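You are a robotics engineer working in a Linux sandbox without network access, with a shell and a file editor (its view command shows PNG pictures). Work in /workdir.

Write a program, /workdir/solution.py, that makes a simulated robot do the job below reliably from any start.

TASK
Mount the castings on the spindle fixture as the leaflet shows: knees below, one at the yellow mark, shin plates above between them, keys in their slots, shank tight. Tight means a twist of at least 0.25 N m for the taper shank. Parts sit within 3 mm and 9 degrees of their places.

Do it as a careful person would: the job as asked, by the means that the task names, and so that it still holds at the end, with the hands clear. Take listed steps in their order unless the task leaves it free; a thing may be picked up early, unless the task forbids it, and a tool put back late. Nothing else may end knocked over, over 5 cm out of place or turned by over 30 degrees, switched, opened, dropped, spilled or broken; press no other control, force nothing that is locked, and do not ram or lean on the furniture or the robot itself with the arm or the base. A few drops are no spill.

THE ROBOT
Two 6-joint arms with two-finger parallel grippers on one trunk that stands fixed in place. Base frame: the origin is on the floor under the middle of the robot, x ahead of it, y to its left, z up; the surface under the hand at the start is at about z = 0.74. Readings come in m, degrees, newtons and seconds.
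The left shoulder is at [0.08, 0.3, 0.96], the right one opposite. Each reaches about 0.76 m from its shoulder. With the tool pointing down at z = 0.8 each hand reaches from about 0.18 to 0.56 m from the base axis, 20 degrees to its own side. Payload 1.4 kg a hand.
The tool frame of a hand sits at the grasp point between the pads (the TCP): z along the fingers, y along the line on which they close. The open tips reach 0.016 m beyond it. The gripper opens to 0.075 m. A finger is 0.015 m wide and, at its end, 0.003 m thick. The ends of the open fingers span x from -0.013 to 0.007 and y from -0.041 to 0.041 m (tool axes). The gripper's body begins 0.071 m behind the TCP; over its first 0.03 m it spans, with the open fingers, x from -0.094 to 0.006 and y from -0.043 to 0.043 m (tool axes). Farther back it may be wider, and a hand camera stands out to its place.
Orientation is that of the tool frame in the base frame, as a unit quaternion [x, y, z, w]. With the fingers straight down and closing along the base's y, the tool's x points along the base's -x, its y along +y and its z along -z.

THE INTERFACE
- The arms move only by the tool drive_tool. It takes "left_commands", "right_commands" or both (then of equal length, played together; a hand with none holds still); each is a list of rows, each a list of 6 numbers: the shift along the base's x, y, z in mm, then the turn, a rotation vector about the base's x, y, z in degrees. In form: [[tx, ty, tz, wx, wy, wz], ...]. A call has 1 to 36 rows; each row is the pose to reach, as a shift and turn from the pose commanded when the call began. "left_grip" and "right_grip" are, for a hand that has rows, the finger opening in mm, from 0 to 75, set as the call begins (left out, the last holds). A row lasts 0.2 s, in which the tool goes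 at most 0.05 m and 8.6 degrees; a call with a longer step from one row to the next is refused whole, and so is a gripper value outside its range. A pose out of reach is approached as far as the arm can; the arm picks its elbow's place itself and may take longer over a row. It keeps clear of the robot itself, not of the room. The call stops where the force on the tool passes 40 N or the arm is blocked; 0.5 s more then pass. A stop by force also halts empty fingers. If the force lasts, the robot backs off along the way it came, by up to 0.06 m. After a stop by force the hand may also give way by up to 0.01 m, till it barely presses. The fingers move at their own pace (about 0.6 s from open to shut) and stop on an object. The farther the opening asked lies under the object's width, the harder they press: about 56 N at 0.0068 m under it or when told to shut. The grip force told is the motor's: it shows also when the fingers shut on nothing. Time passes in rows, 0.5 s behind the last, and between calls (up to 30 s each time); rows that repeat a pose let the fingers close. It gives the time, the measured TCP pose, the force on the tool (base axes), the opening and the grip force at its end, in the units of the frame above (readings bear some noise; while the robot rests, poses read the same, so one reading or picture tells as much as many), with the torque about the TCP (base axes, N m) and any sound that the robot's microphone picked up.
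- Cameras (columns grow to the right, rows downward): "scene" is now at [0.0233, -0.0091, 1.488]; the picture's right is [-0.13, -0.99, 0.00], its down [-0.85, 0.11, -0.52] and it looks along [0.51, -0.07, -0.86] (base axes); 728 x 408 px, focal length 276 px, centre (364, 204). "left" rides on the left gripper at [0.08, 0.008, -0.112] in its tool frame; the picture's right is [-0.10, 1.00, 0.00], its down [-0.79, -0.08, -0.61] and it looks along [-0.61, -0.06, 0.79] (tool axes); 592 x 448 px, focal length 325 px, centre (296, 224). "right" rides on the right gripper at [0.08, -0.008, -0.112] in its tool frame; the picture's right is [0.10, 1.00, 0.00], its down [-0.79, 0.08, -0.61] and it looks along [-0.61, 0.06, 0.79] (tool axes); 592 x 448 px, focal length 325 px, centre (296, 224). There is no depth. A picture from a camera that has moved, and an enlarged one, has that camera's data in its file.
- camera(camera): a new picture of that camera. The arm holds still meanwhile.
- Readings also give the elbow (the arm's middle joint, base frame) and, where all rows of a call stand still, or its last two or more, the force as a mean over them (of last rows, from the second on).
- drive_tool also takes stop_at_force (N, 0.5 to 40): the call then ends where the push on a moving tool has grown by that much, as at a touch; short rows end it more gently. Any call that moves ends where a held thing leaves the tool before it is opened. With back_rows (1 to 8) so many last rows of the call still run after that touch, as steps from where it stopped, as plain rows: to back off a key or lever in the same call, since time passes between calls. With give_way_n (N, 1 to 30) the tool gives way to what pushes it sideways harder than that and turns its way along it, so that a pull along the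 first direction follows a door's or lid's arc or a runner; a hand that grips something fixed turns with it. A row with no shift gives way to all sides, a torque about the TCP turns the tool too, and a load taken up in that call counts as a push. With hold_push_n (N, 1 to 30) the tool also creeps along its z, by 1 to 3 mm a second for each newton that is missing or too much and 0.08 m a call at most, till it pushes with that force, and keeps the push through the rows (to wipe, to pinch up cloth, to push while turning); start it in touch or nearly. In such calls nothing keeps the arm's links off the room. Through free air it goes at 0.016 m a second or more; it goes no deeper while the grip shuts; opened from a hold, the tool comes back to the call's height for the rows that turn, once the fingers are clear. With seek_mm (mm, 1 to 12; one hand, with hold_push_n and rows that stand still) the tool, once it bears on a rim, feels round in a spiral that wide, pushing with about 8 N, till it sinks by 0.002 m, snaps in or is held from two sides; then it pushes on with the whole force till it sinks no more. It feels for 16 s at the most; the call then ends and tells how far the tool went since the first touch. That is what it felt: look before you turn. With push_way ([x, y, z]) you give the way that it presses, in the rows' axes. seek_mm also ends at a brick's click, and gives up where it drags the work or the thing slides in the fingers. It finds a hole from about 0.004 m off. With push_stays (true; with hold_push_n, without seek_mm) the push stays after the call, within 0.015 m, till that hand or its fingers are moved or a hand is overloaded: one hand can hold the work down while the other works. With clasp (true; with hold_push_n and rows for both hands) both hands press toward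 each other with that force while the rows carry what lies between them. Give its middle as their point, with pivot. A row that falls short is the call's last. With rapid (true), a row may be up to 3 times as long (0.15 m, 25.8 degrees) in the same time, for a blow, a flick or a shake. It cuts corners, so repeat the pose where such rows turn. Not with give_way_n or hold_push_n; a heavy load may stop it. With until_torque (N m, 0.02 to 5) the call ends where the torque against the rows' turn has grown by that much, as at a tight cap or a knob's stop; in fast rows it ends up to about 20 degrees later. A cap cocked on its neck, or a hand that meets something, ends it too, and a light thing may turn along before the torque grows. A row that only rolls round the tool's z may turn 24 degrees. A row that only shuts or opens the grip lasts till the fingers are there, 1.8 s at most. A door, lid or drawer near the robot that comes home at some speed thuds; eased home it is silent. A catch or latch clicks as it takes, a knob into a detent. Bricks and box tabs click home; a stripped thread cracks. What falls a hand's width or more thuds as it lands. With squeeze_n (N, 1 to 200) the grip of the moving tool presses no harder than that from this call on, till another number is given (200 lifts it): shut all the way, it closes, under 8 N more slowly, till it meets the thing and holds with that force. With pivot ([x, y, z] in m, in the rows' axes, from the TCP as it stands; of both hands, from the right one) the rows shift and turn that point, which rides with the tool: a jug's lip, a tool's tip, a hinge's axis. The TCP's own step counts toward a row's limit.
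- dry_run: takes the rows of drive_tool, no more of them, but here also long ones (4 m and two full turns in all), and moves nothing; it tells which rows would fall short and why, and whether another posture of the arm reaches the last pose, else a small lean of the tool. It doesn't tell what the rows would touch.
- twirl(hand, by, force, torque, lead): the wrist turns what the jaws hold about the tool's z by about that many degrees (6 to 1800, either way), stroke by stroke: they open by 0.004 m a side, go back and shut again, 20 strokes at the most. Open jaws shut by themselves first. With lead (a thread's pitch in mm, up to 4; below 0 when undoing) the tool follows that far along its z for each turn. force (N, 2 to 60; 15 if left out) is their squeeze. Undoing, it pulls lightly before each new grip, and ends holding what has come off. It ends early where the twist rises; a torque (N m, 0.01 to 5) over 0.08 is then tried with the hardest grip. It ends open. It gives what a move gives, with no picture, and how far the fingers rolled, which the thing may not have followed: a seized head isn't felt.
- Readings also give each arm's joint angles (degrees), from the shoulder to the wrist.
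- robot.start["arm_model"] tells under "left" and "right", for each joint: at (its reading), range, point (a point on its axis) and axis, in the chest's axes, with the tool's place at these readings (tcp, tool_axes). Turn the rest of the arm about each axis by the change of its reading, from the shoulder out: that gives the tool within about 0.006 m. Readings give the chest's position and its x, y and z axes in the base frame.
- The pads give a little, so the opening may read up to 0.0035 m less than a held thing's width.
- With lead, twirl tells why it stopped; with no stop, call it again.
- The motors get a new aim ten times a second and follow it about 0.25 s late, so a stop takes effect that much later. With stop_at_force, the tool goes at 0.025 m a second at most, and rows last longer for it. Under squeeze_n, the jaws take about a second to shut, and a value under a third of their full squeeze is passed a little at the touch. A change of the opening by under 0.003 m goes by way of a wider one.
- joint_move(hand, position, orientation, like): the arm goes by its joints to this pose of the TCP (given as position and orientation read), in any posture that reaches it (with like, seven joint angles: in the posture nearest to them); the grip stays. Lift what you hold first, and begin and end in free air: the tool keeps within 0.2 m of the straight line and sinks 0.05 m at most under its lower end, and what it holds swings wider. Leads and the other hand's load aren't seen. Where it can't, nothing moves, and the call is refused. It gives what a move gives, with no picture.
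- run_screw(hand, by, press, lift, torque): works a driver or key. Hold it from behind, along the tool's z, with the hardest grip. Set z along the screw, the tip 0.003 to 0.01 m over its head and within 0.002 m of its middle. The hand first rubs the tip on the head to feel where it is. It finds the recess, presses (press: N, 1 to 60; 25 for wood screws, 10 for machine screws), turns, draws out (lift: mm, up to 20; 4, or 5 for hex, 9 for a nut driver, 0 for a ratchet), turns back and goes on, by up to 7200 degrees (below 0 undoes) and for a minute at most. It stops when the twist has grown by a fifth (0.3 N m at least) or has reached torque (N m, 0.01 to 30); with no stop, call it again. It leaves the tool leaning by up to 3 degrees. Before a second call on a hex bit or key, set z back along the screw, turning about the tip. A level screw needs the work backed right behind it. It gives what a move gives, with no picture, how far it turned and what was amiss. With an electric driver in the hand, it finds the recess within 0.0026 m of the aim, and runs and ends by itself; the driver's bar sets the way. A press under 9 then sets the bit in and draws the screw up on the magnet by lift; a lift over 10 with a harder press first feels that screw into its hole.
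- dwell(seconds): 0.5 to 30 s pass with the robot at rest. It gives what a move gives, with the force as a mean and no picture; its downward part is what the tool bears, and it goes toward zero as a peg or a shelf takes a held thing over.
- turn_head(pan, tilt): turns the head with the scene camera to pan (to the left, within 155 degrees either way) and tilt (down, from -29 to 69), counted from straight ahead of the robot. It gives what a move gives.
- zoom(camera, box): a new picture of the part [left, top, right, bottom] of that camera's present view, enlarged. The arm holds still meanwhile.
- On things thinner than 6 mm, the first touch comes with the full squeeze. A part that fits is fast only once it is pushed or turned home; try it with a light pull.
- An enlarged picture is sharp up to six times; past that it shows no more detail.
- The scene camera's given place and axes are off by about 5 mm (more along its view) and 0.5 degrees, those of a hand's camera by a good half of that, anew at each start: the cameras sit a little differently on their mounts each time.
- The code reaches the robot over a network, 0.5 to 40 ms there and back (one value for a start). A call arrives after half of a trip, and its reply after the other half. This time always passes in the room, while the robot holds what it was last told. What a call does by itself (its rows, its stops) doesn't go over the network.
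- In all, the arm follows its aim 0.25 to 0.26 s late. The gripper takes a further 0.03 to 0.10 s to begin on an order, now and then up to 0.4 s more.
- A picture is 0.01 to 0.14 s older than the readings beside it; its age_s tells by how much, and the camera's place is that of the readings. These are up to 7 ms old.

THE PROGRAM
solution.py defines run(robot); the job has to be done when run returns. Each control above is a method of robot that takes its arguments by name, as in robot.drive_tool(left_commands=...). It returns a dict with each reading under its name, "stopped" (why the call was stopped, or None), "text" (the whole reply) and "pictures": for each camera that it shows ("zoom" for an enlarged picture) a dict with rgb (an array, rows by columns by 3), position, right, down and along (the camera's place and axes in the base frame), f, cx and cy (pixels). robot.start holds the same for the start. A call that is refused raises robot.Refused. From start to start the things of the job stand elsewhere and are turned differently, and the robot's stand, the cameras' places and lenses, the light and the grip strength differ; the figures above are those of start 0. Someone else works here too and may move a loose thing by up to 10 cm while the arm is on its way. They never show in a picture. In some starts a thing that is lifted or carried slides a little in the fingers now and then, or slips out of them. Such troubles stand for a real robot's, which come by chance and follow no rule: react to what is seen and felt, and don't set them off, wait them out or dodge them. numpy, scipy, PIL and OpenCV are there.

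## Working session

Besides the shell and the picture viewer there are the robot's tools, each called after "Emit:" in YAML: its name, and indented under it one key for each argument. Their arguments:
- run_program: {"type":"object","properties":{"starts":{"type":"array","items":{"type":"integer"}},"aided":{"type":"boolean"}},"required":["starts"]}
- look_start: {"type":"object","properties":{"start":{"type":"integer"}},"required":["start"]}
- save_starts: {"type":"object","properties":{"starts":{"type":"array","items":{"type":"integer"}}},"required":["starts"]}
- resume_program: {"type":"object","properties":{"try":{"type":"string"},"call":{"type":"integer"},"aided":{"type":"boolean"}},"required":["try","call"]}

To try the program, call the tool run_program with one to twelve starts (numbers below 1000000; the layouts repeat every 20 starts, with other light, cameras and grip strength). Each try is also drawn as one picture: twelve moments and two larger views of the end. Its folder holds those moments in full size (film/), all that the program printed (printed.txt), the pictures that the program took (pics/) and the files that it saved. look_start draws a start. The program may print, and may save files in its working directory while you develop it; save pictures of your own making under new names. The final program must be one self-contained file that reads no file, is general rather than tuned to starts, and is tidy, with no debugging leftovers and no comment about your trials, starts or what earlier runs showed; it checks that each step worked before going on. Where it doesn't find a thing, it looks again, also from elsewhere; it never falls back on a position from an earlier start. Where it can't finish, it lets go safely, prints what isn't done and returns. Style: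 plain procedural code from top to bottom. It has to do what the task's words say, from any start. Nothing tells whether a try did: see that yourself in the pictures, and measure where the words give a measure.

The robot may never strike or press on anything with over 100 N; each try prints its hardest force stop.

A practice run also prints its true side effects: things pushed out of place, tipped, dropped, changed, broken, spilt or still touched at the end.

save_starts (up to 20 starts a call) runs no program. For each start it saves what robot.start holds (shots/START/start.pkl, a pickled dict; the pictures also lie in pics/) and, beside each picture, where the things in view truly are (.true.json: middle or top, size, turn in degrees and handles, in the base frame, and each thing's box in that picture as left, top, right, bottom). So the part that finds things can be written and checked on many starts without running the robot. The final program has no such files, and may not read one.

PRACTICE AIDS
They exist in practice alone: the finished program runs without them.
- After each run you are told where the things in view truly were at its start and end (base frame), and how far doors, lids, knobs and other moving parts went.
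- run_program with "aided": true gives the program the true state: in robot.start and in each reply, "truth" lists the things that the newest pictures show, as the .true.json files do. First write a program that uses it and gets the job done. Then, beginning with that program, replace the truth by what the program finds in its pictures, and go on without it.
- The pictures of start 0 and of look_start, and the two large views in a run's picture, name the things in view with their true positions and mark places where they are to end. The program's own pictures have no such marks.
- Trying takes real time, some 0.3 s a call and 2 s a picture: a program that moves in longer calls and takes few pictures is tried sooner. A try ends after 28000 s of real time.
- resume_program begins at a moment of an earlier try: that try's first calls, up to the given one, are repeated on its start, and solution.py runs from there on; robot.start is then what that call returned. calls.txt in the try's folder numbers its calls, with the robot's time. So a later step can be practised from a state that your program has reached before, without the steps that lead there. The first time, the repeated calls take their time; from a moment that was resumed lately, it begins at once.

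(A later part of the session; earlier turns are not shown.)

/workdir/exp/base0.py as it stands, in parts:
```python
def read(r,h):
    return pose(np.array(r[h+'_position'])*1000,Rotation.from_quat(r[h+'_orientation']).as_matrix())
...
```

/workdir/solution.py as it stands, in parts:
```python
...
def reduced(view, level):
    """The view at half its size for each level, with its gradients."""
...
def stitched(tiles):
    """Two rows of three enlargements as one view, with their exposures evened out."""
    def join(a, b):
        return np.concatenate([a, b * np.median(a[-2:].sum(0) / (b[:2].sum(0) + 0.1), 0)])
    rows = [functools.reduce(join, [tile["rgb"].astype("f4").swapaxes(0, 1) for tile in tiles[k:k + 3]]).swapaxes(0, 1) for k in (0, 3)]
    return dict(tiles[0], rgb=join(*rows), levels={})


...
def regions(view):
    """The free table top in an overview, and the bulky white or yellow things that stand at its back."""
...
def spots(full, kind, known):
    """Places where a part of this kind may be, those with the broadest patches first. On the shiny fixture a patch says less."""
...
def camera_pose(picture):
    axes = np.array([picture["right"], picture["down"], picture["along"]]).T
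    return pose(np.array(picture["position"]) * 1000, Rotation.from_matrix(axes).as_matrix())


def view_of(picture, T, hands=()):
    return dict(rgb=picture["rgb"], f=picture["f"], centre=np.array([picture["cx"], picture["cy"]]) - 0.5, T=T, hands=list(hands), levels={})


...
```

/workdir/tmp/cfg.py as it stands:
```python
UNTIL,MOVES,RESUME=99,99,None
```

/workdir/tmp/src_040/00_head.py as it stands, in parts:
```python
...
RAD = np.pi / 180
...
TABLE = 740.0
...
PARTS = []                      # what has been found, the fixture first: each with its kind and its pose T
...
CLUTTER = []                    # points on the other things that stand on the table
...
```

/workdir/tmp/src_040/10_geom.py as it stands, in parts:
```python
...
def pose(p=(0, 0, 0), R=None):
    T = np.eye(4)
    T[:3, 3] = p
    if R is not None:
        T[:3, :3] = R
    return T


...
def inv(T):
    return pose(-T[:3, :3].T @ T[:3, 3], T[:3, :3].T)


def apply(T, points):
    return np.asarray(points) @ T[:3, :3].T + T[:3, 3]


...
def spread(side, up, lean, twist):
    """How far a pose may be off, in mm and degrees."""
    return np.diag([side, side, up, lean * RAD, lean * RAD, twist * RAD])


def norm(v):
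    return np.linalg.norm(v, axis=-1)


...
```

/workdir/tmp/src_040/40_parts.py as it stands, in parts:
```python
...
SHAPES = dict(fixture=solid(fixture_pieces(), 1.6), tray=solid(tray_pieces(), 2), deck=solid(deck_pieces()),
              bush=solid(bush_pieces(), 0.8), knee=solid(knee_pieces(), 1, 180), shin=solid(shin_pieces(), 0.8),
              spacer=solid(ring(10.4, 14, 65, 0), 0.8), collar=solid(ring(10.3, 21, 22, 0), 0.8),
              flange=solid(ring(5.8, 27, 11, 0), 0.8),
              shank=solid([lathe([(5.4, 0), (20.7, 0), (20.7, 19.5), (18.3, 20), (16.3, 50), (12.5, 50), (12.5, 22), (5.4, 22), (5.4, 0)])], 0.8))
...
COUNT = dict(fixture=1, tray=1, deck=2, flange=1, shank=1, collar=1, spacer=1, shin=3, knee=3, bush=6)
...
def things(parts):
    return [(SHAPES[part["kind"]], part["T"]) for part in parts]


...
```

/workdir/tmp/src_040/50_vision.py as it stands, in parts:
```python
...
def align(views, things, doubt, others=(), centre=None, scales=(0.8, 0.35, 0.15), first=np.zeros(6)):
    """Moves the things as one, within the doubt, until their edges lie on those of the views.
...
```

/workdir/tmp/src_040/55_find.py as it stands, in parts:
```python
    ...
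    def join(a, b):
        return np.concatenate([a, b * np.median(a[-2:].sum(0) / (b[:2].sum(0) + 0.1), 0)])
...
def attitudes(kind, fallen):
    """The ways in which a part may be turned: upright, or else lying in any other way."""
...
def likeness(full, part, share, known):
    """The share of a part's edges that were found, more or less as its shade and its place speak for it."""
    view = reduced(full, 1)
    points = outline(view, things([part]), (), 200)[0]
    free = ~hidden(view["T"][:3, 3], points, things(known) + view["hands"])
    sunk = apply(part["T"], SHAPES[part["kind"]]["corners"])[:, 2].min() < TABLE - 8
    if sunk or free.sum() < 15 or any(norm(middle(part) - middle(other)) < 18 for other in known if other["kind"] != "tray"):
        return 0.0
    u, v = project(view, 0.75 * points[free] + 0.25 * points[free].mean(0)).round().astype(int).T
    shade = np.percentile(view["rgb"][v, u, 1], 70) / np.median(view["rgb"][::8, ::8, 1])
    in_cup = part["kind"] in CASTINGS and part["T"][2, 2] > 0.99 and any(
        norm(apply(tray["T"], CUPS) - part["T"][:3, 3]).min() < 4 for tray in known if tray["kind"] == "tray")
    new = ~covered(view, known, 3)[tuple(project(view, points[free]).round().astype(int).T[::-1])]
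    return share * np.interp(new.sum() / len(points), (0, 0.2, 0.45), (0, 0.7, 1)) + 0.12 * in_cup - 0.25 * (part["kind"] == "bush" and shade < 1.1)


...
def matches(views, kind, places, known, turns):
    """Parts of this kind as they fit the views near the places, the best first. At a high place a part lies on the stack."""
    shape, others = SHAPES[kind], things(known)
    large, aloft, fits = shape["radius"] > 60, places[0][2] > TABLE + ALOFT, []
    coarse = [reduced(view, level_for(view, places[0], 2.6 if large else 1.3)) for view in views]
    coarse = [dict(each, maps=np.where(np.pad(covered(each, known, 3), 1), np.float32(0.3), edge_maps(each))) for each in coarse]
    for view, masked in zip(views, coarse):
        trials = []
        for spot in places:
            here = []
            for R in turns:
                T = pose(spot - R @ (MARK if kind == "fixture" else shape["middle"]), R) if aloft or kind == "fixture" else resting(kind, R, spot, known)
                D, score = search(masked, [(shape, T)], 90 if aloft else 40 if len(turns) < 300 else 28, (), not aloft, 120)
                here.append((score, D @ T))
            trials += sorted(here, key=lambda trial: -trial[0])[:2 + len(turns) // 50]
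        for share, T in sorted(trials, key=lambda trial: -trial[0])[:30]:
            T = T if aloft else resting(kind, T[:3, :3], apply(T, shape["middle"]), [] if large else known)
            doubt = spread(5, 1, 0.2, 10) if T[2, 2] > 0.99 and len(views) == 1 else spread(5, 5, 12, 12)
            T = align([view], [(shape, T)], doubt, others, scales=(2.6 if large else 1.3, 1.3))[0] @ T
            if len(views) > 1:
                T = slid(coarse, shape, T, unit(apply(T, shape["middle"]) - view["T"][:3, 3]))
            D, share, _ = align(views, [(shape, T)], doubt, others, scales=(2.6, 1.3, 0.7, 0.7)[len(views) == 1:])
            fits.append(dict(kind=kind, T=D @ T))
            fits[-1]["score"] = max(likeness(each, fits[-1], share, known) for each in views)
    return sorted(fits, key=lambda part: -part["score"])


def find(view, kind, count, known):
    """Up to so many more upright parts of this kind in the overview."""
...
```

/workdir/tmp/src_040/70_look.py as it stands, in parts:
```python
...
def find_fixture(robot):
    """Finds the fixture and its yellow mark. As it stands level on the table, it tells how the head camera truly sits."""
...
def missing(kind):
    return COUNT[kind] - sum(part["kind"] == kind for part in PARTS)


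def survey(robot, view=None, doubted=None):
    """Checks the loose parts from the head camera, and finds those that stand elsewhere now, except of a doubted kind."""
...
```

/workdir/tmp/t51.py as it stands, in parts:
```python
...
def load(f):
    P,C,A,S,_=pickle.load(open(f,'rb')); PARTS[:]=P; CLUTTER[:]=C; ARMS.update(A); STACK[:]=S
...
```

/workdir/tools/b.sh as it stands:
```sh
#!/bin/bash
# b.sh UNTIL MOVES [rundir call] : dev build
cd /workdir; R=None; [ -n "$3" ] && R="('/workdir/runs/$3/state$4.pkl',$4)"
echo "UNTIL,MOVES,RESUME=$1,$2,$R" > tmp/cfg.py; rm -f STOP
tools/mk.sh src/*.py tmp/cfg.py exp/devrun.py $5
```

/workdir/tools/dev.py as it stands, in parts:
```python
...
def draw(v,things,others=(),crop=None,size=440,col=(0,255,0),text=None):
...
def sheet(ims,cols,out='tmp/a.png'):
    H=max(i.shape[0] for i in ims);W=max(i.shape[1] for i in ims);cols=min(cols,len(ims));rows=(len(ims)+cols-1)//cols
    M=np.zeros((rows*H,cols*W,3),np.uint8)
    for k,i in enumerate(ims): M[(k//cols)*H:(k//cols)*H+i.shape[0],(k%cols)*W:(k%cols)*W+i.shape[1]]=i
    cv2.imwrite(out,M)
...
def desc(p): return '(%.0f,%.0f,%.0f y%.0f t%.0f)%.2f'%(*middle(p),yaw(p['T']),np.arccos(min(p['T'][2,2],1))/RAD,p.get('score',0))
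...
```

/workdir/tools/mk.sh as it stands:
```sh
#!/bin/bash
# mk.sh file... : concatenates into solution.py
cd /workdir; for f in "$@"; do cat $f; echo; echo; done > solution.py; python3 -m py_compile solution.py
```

View /workdir/runs/040_start20012/film.png

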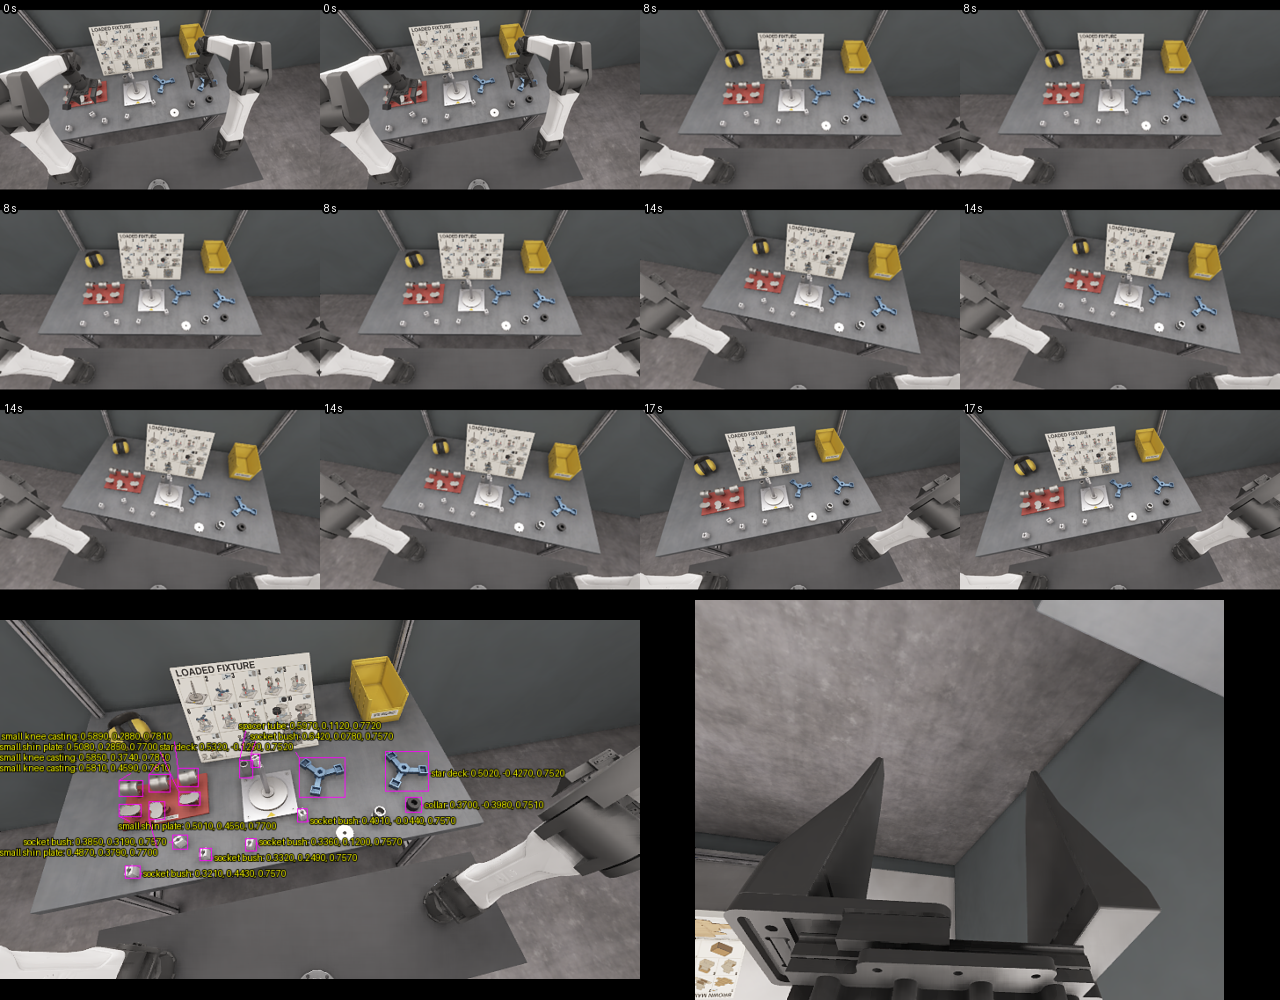

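```bash
cd /workdir && cat tools/dev.py | head -60; cat runs/040_start20012/pics/005_zoom.json; cat > tmp/t57.py <<'E'
import sys,json,glob
exec(open('/workdir/solution.py').read())
def pic(f):
    j=json.load(open(f[:-4]+'.json')); j['rgb']=cv2.imread(f)[...,::-1].copy(); return j
def over(run,k=0):
    fs=sorted(glob.glob(f'/workdir/runs/{run}/pics/*_zoom.png'))[6*k:6*k+6]
    v=stitched([view_of(p,camera_pose(p)) for p in map(pic,fs)]); return v|regions(reduced(v,1))
if __name__=='__main__':
    v=over(sys.argv[1]); r=reduced(v,1)
    im=cv2.pyrDown(v['rgb']).clip(0,255).astype('u1')[...,::-1].copy()
    im[v['foreign']]=im[v['foreign']]*(0.6,0.6,1); im[~v['table']]=im[~v['table']]*0.7
    cv2.imwrite('/workdir/tmp/a.png',im)
    print(spots(v,'fixture',[]))
E
timeout 100 python3 tmp/t57.py 040_start20012
```

```text
import os
os.environ['OPENBLAS_NUM_THREADS']='1'
import glob,pickle,sys,os,time
os.chdir('/workdir')
for f in sorted(glob.glob('src/*.py')): exec(compile(open(f).read(),f,'exec'))
np.set_printoptions(precision=2,suppress=True,linewidth=170)
def rundir(n): return glob.glob(f'runs/{n:03d}_*')[0] if isinstance(n,int) else glob.glob('runs/%03d_start%d'%n)[0]
def loadlog(n):
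    d=rundir(n); f=open(d+'/log.pkl','rb'); L=[]
    try:
        while 1: L.append(pickle.load(f))
    except Exception: pass
    files=sorted([x for x in glob.glob(d+'/pics/*.png')],key=lambda x:int(os.path.basename(x).split('_')[0]))
    first=int(os.path.basename(files[0]).split('_')[0]) if L[0][3]['pictures'] else -1
    for k,p in L[0][3]['pictures'].items(): p['file']=d+f'/pics/{first:03d}_{k}.png'
    files=[x for x in files if int(os.path.basename(x).split('_')[0])!=first]
    for e in L[1:]:
        for k,p in e[3]['pictures'].items(): p['file']=files.pop(0) if files else None
    return L
def mkview(p):
    return dict(rgb=cv2.imread(p['file'])[:,:,::-1].copy() if 'rgb' not in p else p['rgb'],f=p['f'],centre=np.array([p['cx'],p['cy']])-0.5,levels={},hands=[],
       T=pose(np.array(p['position'])*1000,Rotation.from_matrix(np.array([p['right'],p['down'],p['along']]).T).as_matrix()))
def rd(r,h): return pose(np.array(r[h+'_position'])*1000,Rotation.from_quat(r[h+'_orientation']).as_matrix())
def views(n):
    V={}
    for k,name,kw,r,dt in loadlog(n):
        if 'left_position' in r: state=r; hist=(hist if k else [])+[r]
        for c,p in r['pictures'].items():
            v=mkview(p); v['reply']=r; v['state']=state; v['hist']=hist; v['call']=k; v['cam']=kw.get('camera',c); i=int(os.path.basename(p['file']).split('_')[0]); V[i if k else c]=v
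    return V
def draw(v,things,others=(),crop=None,size=440,col=(0,255,0),text=None):
    P,W=outline(v,things,others,3000); px=project(v,P); im=v['rgb'][:,:,::-1]
    if crop and len(px):
        c=(px.min(0)+px.max(0))/2; h=(px.max(0)-px.min(0)).max()/2*crop; s=size/2/h
        im=cv2.warpAffine(im,np.array([[s,0,size/2-s*c[0]],[0,s,size/2-s*c[1]]]),(size,size),flags=cv2.INTER_CUBIC); px=(px-c)*s+size/2
    im=im.copy()
    for u,w in px.round().astype(int):
        if 0<=w<im.shape[0] and 0<=u<im.shape[1]: im[w,u]=col
    if text: cv2.putText(im,text,(3,14),0,0.5,(0,255,255),1)
    return im
def sheet(ims,cols,out='tmp/a.png'):
    H=max(i.shape[0] for i in ims);W=max(i.shape[1] for i in ims);cols=min(cols,len(ims));rows=(len(ims)+cols-1)//cols
    M=np.zeros((rows*H,cols*W,3),np.uint8)
    for k,i in enumerate(ims): M[(k//cols)*H:(k//cols)*H+i.shape[0],(k%cols)*W:(k%cols)*W+i.shape[1]]=i
    cv2.imwrite(out,M)
def back(v,px,z):
    d=v['T'][:3,:3]@np.r_[(np.array(px)-v['centre'])/v['f'],1]; o=v['T'][:3,3]; return o+d*(z-o[2])/d[2]
def mosaic(n):
    V=views(n); T=[V[i] for i in V if isinstance(i,int)][1:7]
    return dict(T[0],rgb=np.vstack([np.hstack([t['rgb'] for t in T[k:k+3]]) for k in (0,3)]),levels={}),T
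SURV=[(9,s) for s in range(12)]+[(10,s) for s in (13,15,16,17)]
def mosaic(n):
    V=views(n); return stitched([V[i] for i in V if isinstance(i,int)][1:7])
def yaw(T): return np.arctan2(T[1,0],T[0,0])/RAD
def desc(p): return '(%.0f,%.0f,%.0f y%.0f t%.0f)%.2f'%(*middle(p),yaw(p['T']),np.arccos(min(p['T'][2,2],1))/RAD,p.get('score',0))
cv2.setNumThreads(1)
VERB=[0]
def log(*a,**k):
    if VERB[0]: print(*[round(x,2) if isinstance(x,float) else x for x in a])
def loadv(d,n):
{"position": [0.0251, -0.0, 1.4884], "right": [-0.0002, -1.0, 0.0], "down": [-0.848, 0.0002, -0.53], "along": [0.53, -0.0001, -0.848], "f": 1199.4, "cx": 1091.8, "cy": 407.9, "age_s": 0.035}[array([414.24024686,  53.5728825 , 750.        ])]
```

View /workdir/tmp/a.png

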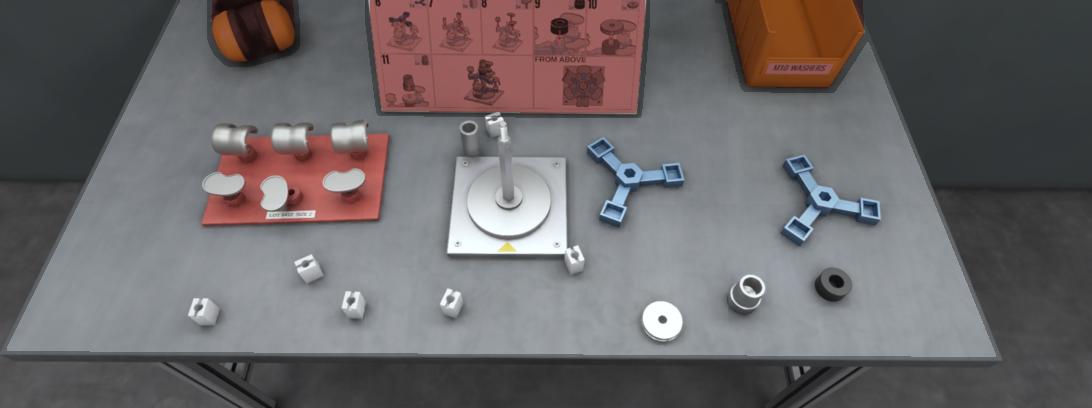

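```bash
cd /workdir && cat > tmp/t58.py <<'E'
exec(open('/workdir/tools/dev.py').read())
import json
def pic(f):
    j=json.load(open(f[:-4]+'.json')); j['rgb']=cv2.imread(f)[...,::-1].copy(); return j
def over(run,k=0):
    fs=sorted(glob.glob(f'/workdir/runs/{run}/pics/*_zoom.png'),key=lambda f:int(os.path.basename(f).split('_')[0]))[6*k:6*k+6]
    v=stitched([view_of(p,camera_pose(p)) for p in map(pic,fs)]); return v|regions(reduced(v,1))
if __name__=='__main__':
  ims=[]
  for k in range(4):
    v=over(sys.argv[1],k); pl=spots(v,'fixture',[]); M=matches([v],'fixture',pl,[],attitudes('fixture',False))
    print(k,pl,[desc(m) for m in M[:4]])
    ims.append(draw(dict(v,rgb=v['rgb'].clip(0,255).astype('u1')),things(M[:1]),crop=1.2,size=600))
  sheet(ims,2,'tmp/b.png')
E
timeout 200 python3 tmp/t58.py 040_start20012
```

```text
0 [array([414.24,  53.57, 750.  ])] ['(495,54,827 y-0 t1)0.00', '(495,54,827 y-0 t1)0.00']
1 [array([879.11, 482.85, 750.  ]), array([833.09, 461.36, 750.  ]), array([839.41, 570.1 , 750.  ]), array([797.75, 541.19, 750.  ]), array([915.03, 506.  , 750.  ]), array([879.58, 585.85, 750.  ]), array([415.82,  54.03, 750.  ])] ['(906,596,837 y-0 t1)0.23', '(827,543,836 y-153 t0)0.20', '(884,597,837 y90 t0)0.19', '(826,542,836 y120 t0)0.19']
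2 [array([412.58,  53.95, 750.  ])] ['(493,53,826 y-0 t1)0.00', '(493,53,826 y-0 t1)0.00']
3 [array([415.7 ,  53.29, 750.  ])] ['(496,53,828 y-0 t1)0.00', '(496,53,828 y-0 t1)0.00']
```

```bash
cd /workdir && python3 - <<'E'
p='src/55_find.py'; s=open(p).read()
a='''    sunk = apply(part["T"], SHAPES[part["kind"]]["corners"])[:, 2].min() < TABLE - 8
'''
b='''    sunk = part["kind"] != "fixture" and apply(part["T"], SHAPES[part["kind"]]["corners"])[:, 2].min() < TABLE - 8
'''
assert s.count(a)==1; open(p,'w').write(s.replace(a,b))
E
nproc; cat > tmp/t59.py <<'E'
exec(open('/workdir/tmp/t58.py').read().split("if __name__")[0])
from multiprocessing import Pool
runs=[os.path.basename(d) for d in sorted(glob.glob('runs/03[5678]_*')+glob.glob('runs/040_*'))]
def fix(v):
    for fixture in find(v,'fixture',1,[]):
        seen = align([v], things([fixture]), spread(5, 8, 0.7, 1), scales=(1.3, 0.7, 0.7))[0] @ fixture["T"]
        return fixture['score'],seen
    return 0,None
def f(run):
    v=over(run); T0=v['T'].copy(); s0,seen0=fix(v); out=[]
    if seen0 is None: return run+' NONE'
    rel=inv(T0)@seen0
    for dz in (-28,-20,-14,14,20,28):
        d=(dz-(seen0[2,3]-740))/0.85
        v['T']=T0@pose((0,0,-d)); s,seen=fix(v)
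        out.append('%.2f/%s'%(s,'--' if seen is None else '%.1f'%norm((inv(v['T'])@seen-rel)[:3,3])))
    return '%s %.2f z%+.0f tilt %.1f | %s'%(run,s0,seen0[2,3]-740,np.arccos(seen0[2,2])/RAD,' '.join(out))
with Pool(2) as p:
    for r in p.imap(f,runs): print(r)
E
time timeout 550 python3 -u tmp/t59.py | head -70
```

```text
2
035_start120 0.72 z-8 tilt 0.2 | 0.62/0.4 0.69/0.2 0.71/0.1 0.70/0.2 0.68/0.4 0.66/0.5
035_start121 0.73 z-1 tilt 0.2 | 0.58/0.6 0.71/0.2 0.72/0.2 0.71/0.3 0.70/0.4 0.67/0.6
035_start122 0.71 z-17 tilt 0.2 | 0.65/0.8 0.71/0.5 0.72/0.2 0.71/0.5 0.70/0.9 0.66/1.0
035_start124 0.73 z+0 tilt 0.3 | 0.66/0.4 0.71/0.3 0.72/0.2 0.71/0.2 0.70/0.2 0.67/0.4
035_start125 0.71 z-3 tilt 0.4 | 0.61/0.3 0.67/0.1 0.70/0.1 0.68/0.2 0.67/0.3 0.62/0.3
035_start130 0.73 z-9 tilt 0.3 | 0.64/0.4 0.70/0.1 0.73/0.0 0.71/0.3 0.69/0.4 0.66/0.5
035_start131 0.74 z-6 tilt 0.2 | 0.65/0.4 0.71/0.2 0.72/0.3 0.72/0.5 0.71/0.6 0.67/0.6
035_start133 0.74 z-2 tilt 0.6 | 0.64/0.4 0.71/0.2 0.72/0.1 0.71/0.1 0.71/0.2 0.68/0.5
035_start135 0.72 z-4 tilt 0.1 | 0.66/0.3 0.69/0.1 0.71/0.1 0.70/0.3 0.69/0.4 0.53/0.6
035_start136 0.72 z+2 tilt 0.0 | 0.62/0.4 0.69/0.3 0.70/0.2 0.70/0.1 0.69/0.2 0.66/0.4
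036_start143 0.74 z-10 tilt 0.2 | 0.67/0.3 0.71/0.1 0.74/0.1 0.72/0.3 0.71/0.4 0.68/0.5
036_start146 0.73 z+0 tilt 0.4 | 0.61/0.5 0.69/0.2 0.72/0.1 0.70/0.2 0.69/0.3 0.66/0.4
036_start147 0.74 z-3 tilt 0.1 | 0.65/0.5 0.71/0.3 0.73/0.1 0.72/0.2 0.69/0.3 0.66/0.5
036_start148 0.71 z-12 tilt 0.2 | 0.66/0.1 0.69/0.0 0.70/0.1 0.71/0.4 0.69/0.6 0.67/0.7
036_start149 0.74 z+9 tilt 0.7 | 0.59/0.6 0.70/0.2 0.73/0.1 0.72/0.1 0.71/0.2 0.69/0.6
036_start150 0.76 z-3 tilt 0.6 | 0.00/-- 0.72/0.2 0.75/0.1 0.74/0.1 0.72/0.2 0.68/0.3
036_start151 0.71 z+4 tilt 0.6 | 0.54/0.9 0.70/0.4 0.71/0.3 0.70/0.1 0.68/0.2 0.63/0.7
036_start152 0.72 z-8 tilt 0.4 | 0.62/0.4 0.70/0.1 0.71/0.0 0.71/0.6 0.69/0.8 0.66/1.0
036_start154 0.74 z-6 tilt 0.4 | 0.67/0.5 0.71/0.3 0.72/0.1 0.72/0.1 0.70/0.2 0.68/0.5
036_start157 0.72 z-5 tilt 0.5 | 0.64/0.2 0.70/0.1 0.72/0.0 0.72/0.2 0.69/0.1 0.67/0.2
037_start154 0.75 z-6 tilt 0.4 | 0.67/0.2 0.73/0.1 0.73/0.0 0.74/0.2 0.71/0.3 0.69/0.4
037_start160 0.73 z+0 tilt 0.3 | 0.65/0.5 0.71/0.4 0.72/0.3 0.71/0.4 0.70/0.4 0.67/0.6
037_start162 0.74 z-6 tilt 0.3 | 0.59/2.7 0.72/0.2 0.73/0.1 0.72/0.3 0.70/0.4 0.67/0.5
037_start164 0.71 z-7 tilt 0.6 | 0.65/0.3 0.69/0.2 0.70/0.1 0.70/0.1 0.67/0.3 0.64/0.3
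037_start165 0.70 z-9 tilt 0.4 | 0.62/0.3 0.67/0.1 0.68/0.1 0.68/0.1 0.66/0.2 0.62/0.3
037_start173 0.75 z+3 tilt 0.3 | 0.66/0.4 0.72/0.3 0.74/0.2 0.73/0.1 0.71/0.2 0.69/0.3
037_start175 0.73 z-6 tilt 0.4 | 0.00/-- 0.70/0.2 0.72/0.1 0.71/0.3 0.69/0.3 0.57/0.6
037_start176 0.76 z-4 tilt 0.3 | 0.68/0.4 0.73/0.2 0.75/0.2 0.73/0.2 0.71/0.3 0.67/0.3
037_start178 0.75 z-11 tilt 0.9 | 0.70/0.2 0.73/0.1 0.74/0.1 0.72/0.4 0.71/0.5 0.68/0.8
037_start179 0.75 z-0 tilt 0.1 | 0.00/-- 0.71/0.2 0.74/0.1 0.72/0.2 0.70/0.2 0.68/0.4
038_start1000 0.72 z+6 tilt 0.4 | 0.64/0.4 0.71/0.2 0.72/0.2 0.72/0.1 0.70/0.1 0.67/0.3
038_start10189 0.73 z-9 tilt 0.3 | 0.65/0.3 0.70/0.1 0.72/0.1 0.72/0.2 0.70/0.3 0.56/0.4
038_start11210 0.73 z-11 tilt 0.4 | 0.63/0.4 0.71/0.1 0.73/0.0 0.72/0.4 0.70/0.5 0.68/0.8
038_start12231 0.75 z-1 tilt 0.3 | 0.60/0.6 0.72/0.2 0.74/0.2 0.73/0.2 0.72/0.3 0.68/0.4
038_start2021 0.71 z+5 tilt 0.2 | 0.63/0.6 0.68/0.5 0.69/0.4 0.70/0.2 0.68/0.3 0.65/0.7
038_start3042 0.75 z-5 tilt 0.3 | 0.65/0.4 0.72/0.2 0.75/0.1 0.73/0.2 0.71/0.1 0.68/0.4
038_start4063 0.74 z+3 tilt 0.4 | 0.55/0.6 0.72/0.2 0.73/0.2 0.72/0.1 0.71/0.3 0.69/0.4
038_start5084 0.74 z-8 tilt 0.2 | 0.68/0.2 0.71/0.1 0.72/0.0 0.73/0.4 0.72/0.5 0.69/0.6
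038_start6105 0.71 z-4 tilt 0.5 | 0.61/0.3 0.68/0.2 0.70/0.2 0.69/0.3 0.68/0.3 0.63/0.4
038_start7126 0.72 z-8 tilt 0.3 | 0.60/0.4 0.69/0.2 0.71/0.1 0.70/0.4 0.69/0.4 0.65/0.6
038_start8147 0.71 z-7 tilt 0.4 | 0.62/0.6 0.69/0.3 0.70/0.1 0.69/1.1 0.67/1.2 0.64/1.3
038_start9168 0.72 z+4 tilt 0.2 | 0.66/0.4 0.70/0.3 0.70/0.2 0.70/0.1 0.69/0.1 0.00/--
040_start20012 0.68 z-19 tilt 0.5 | 0.62/0.4 0.68/0.0 0.69/0.1 0.69/0.7 0.66/1.0 0.63/1.2
040_start21033 0.72 z-8 tilt 0.6 | 0.62/0.3 0.70/0.1 0.71/0.0 0.71/0.3 0.69/0.3 0.00/--
040_start22054 0.77 z-3 tilt 0.6 | 0.72/0.2 0.75/0.1 0.76/0.0 0.75/0.1 0.72/0.2 0.69/0.2
040_start23075 0.75 z-12 tilt 0.1 | 0.69/0.2 0.73/0.0 0.73/0.0 0.74/0.3 0.72/0.4 0.69/0.6
040_start24096 0.76 z-9 tilt 0.2 | 0.64/0.3 0.73/0.1 0.75/0.1 0.74/0.3 0.72/0.5 0.69/0.6
040_start25117 0.73 z-6 tilt 0.3 | 0.66/0.2 0.70/0.1 0.72/0.1 0.72/0.0 0.69/0.1 0.66/0.1
040_start26138 0.71 z+0 tilt 0.5 | 0.64/0.3 0.70/0.2 0.71/0.1 0.69/0.1 0.67/0.1 0.65/0.3
040_start27159 0.75 z-9 tilt 0.7 | 0.58/0.4 0.73/0.1 0.75/0.0 0.72/0.3 0.70/0.4 0.65/0.4
040_start28162 0.73 z-1 tilt 0.3 | 0.57/0.7 0.70/0.2 0.72/0.1 0.71/0.3 0.70/0.4 0.68/0.5
040_start29195 0.76 z-5 tilt 0.2 | 0.68/0.3 0.74/0.2 0.75/0.1 0.76/0.2 0.72/0.3 0.69/0.4
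040_start30216 0.76 z+6 tilt 0.1 | 0.60/0.5 0.73/0.3 0.75/0.2 0.74/0.1 0.72/0.1 0.68/0.2
040_start3042 0.75 z-5 tilt 0.3 | 0.66/0.4 0.71/0.3 0.74/0.2 0.73/0.2 0.71/0.3 0.68/0.5
real	0m45.471s
user	1m23.148s
sys	0m2.347s
```

```bash
cd /workdir && python3 - <<'E'
p='src/55_find.py'; s=open(p).read()
a='''doubt = spread(5, 1, 0.2, 10) if T[2, 2] > 0.99'''
b='''doubt = spread(5, 8 if kind == "fixture" else 1, 0.2, 10) if T[2, 2] > 0.99'''
assert s.count(a)==1; open(p,'w').write(s.replace(a,b))
E
sed -i 's/(-28,-20,-14,14,20,28)/(-36,-28,-20,20,28,36)/' tmp/t59.py
timeout 550 python3 -u tmp/t59.py > tmp/o59.txt; grep -c . tmp/o59.txt; grep -e '--' -e NONE tmp/o59.txt | head -30; tail -12 tmp/o59.txt | head -4
cat > tmp/t60.py <<'E'
exec(open('/workdir/tmp/t58.py').read().split("if __name__")[0])
class R:
    def turn_head(s,**k): pass
for run in sys.argv[1:]:
    PARTS.clear(); CLUTTER.clear(); V=over(run); overview=lambda robot: V
    v=find_fixture(R()); survey(None,v); print(run,[(k,missing(k)) for k in COUNT if missing(k)])
    print(' '.join(p['kind']+desc(p) for p in PARTS))
E
timeout 200 python3 tmp/t60.py 040_start20012; cat exp/devrun.py
```

```text
54
040_start20012 0.71 z-19 tilt 0.5 | 0.71/0.0 0.71/0.0 0.71/0.0 0.71/0.0 0.71/0.0 0.71/0.0
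040_start21033 0.73 z-8 tilt 0.6 | 0.73/0.0 0.73/0.1 0.73/0.0 0.73/0.0 0.73/0.0 0.73/0.0
040_start22054 0.77 z-3 tilt 0.6 | 0.77/0.0 0.77/0.1 0.77/0.0 0.77/0.0 0.77/0.0 0.77/0.0
040_start23075 0.76 z-12 tilt 0.1 | 0.76/0.0 0.76/0.0 0.76/0.0 0.76/0.0 0.76/0.0 0.76/0.0
040_start20012 []
fixture(489,54,837 y-0 t0)0.00 tray(536,376,752 y2 t0)0.49 deck(507,-410,751 y17 t0)0.79 deck(545,-120,751 y36 t0)0.76 flange(306,-157,744 y2 t0)0.90 shank(337,-270,765 y0 t0)0.85 collar(357,-397,751 y2 t0)0.89 spacer(588,115,772 y0 t0)0.71 shin(499,290,771 y9 t0)0.83 shin(493,460,771 y-6 t0)0.77 shin(477,385,771 y105 t0)0.63 knee(573,465,781 y-6 t0)0.78 knee(576,379,781 y0 t0)0.74 knee(580,293,781 y9 t0)0.68 bush(375,325,757 y30 t0)0.73 bush(323,254,757 y87 t0)0.71 bush(312,450,757 y90 t0)0.70 bush(633,81,757 y24 t0)0.69 bush(325,124,757 y71 t0)0.66 bush(390,-41,757 y109 t0)0.65
# development wrapper: logs, checkpoints, resume
import pickle, time as _time, traceback, os
np.set_printoptions(precision=1,suppress=True,linewidth=170)
class Halt(Exception): pass
class Rec:
    def __init__(s,robot,n):
        s.r=robot; s.start=robot.start; s.Refused=robot.Refused; s.f=open('log.pkl','wb'); s.n=n; s.t=robot.start.get('time_s',0); s.put('start',{},robot.start,0); s.last=robot.start; s.truth=None
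    def put(s,name,kw,out,dt):
        o=dict(out); o['pictures']={k:{a:b for a,b in v.items() if a!='rgb'} for k,v in out.get('pictures',{}).items()}
        pickle.dump((s.n,name,kw,o,dt),s.f); s.f.flush()
    def __getattr__(s,name):
        def call(**kw):
            t=_time.time(); s.n+=1; out=getattr(s.r,name)(**kw); s.put(name,kw,out,_time.time()-t); s.t=out.get('time_s',s.t)
            if 'left_position' in out: s.last=out
            if out.get('truth'): s.truth=out['truth']
            if out['stopped'] or 'out of reach' in out['text'] or 'ound' in out['text']: log('!!',name,str(out['stopped'])[:80],[l for l in out['text'].split('\n') if not l.startswith(('left','right','chest','time','head','stop'))])
            return out
        return call
_R=[None]; _LOG=open('log.txt','w'); _N=[0]
def _draw(v,th,others,crop,size=300):
    P,W=outline(v,th,others,1500); px=project(v,P); im=np.clip(v['rgb'][:,:,::-1],0,255).astype('u1')
    if crop is not None:
        q=project(v,crop); c=(q.min(0)+q.max(0))/2; h=(q.max(0)-q.min(0)).max()/2*1.6; s=size/2/h
        im=cv2.warpAffine(im,np.array([[s,0,size/2-s*c[0]],[0,s,size/2-s*c[1]]]),(size,size),flags=cv2.INTER_CUBIC); px=(px-c)*s+size/2
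    im=im.copy()
    for u,w in px.round().astype(int):
        if 0<=w<im.shape[0] and 0<=u<im.shape[1]: im[w,u]=(0,255,0)
    return im
def log(*a,views=None,part=None,D=np.eye(4)):
    tag=''
    if views:
        _N[0]+=1; tag=' #%d'%_N[0]
        pickle.dump(dict(views=[dict(v,rgb=cv2.imencode('.jpg',np.clip(v['rgb'],0,255).astype('u1'),[1,97])[1],levels={},hands=[([k for k,s in enumerate((*FINGERS,PALM,CAMERA)) if s is h[0]][0],h[1]) for h in v['hands']]) for v in views],
            parts=[dict(kind=p['kind'],T=p['T'],mounted=p.get('mounted')) for p in PARTS],part=[k for k,p in enumerate(PARTS) if p is part],D=D),open('v%d.pkl'%_N[0],'wb'))
    line=' '.join(str(round(float(x),2)) if isinstance(x,(float,np.floating)) else ' '.join(str(x).split()) for x in a)
    print(_R[0].n,'%.0f'%_R[0].t,line+tag,file=_LOG,flush=True)
def checkpoint(robot):
    for h in HANDS: ARMS[h]['lens']['levels']={}
    pickle.dump((PARTS,CLUTTER,ARMS,STACK,robot.start),open('state%d.pkl'%robot.n,'wb')); log('checkpoint')
    _N.append(0)
    if robot.n>1250 or sum(map(bool,STACK))>=UNTIL or len(_N)>MOVES+1 or os.path.exists('/workdir/STOP'): raise Halt
_run,_prepare=run,prepare
def prepare(robot):
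    if not RESUME: return _prepare(robot)
    P,C,A,S,robot.start=pickle.load(open(RESUME[0],'rb')); PARTS[:]=P; CLUTTER[:]=C; ARMS.update(A); STACK[:len(S)]=S
    for k in DECKS:
        if STACK[k]: c=STACK[k]['T']@symmetries('deck'); STACK[k]['T']=c[nearest(c,site_for(k)['T'])]
    return True
def run(robot):
    _R[0]=Rec(robot,RESUME[1] if RESUME else 0); t=_time.time()
    try: _run(_R[0])
    except Halt: pass
    except Exception: log(traceback.format_exc()); print(traceback.format_exc()[-900:])
    log('END',sum(map(bool,STACK)),'real',_time.time()-t,'cpu',_time.process_time()); print('stack',sum(map(bool,STACK)))
```

```bash
cd /workdir; tools/b.sh 99 0 "" ""
```

```text
(no output)
```

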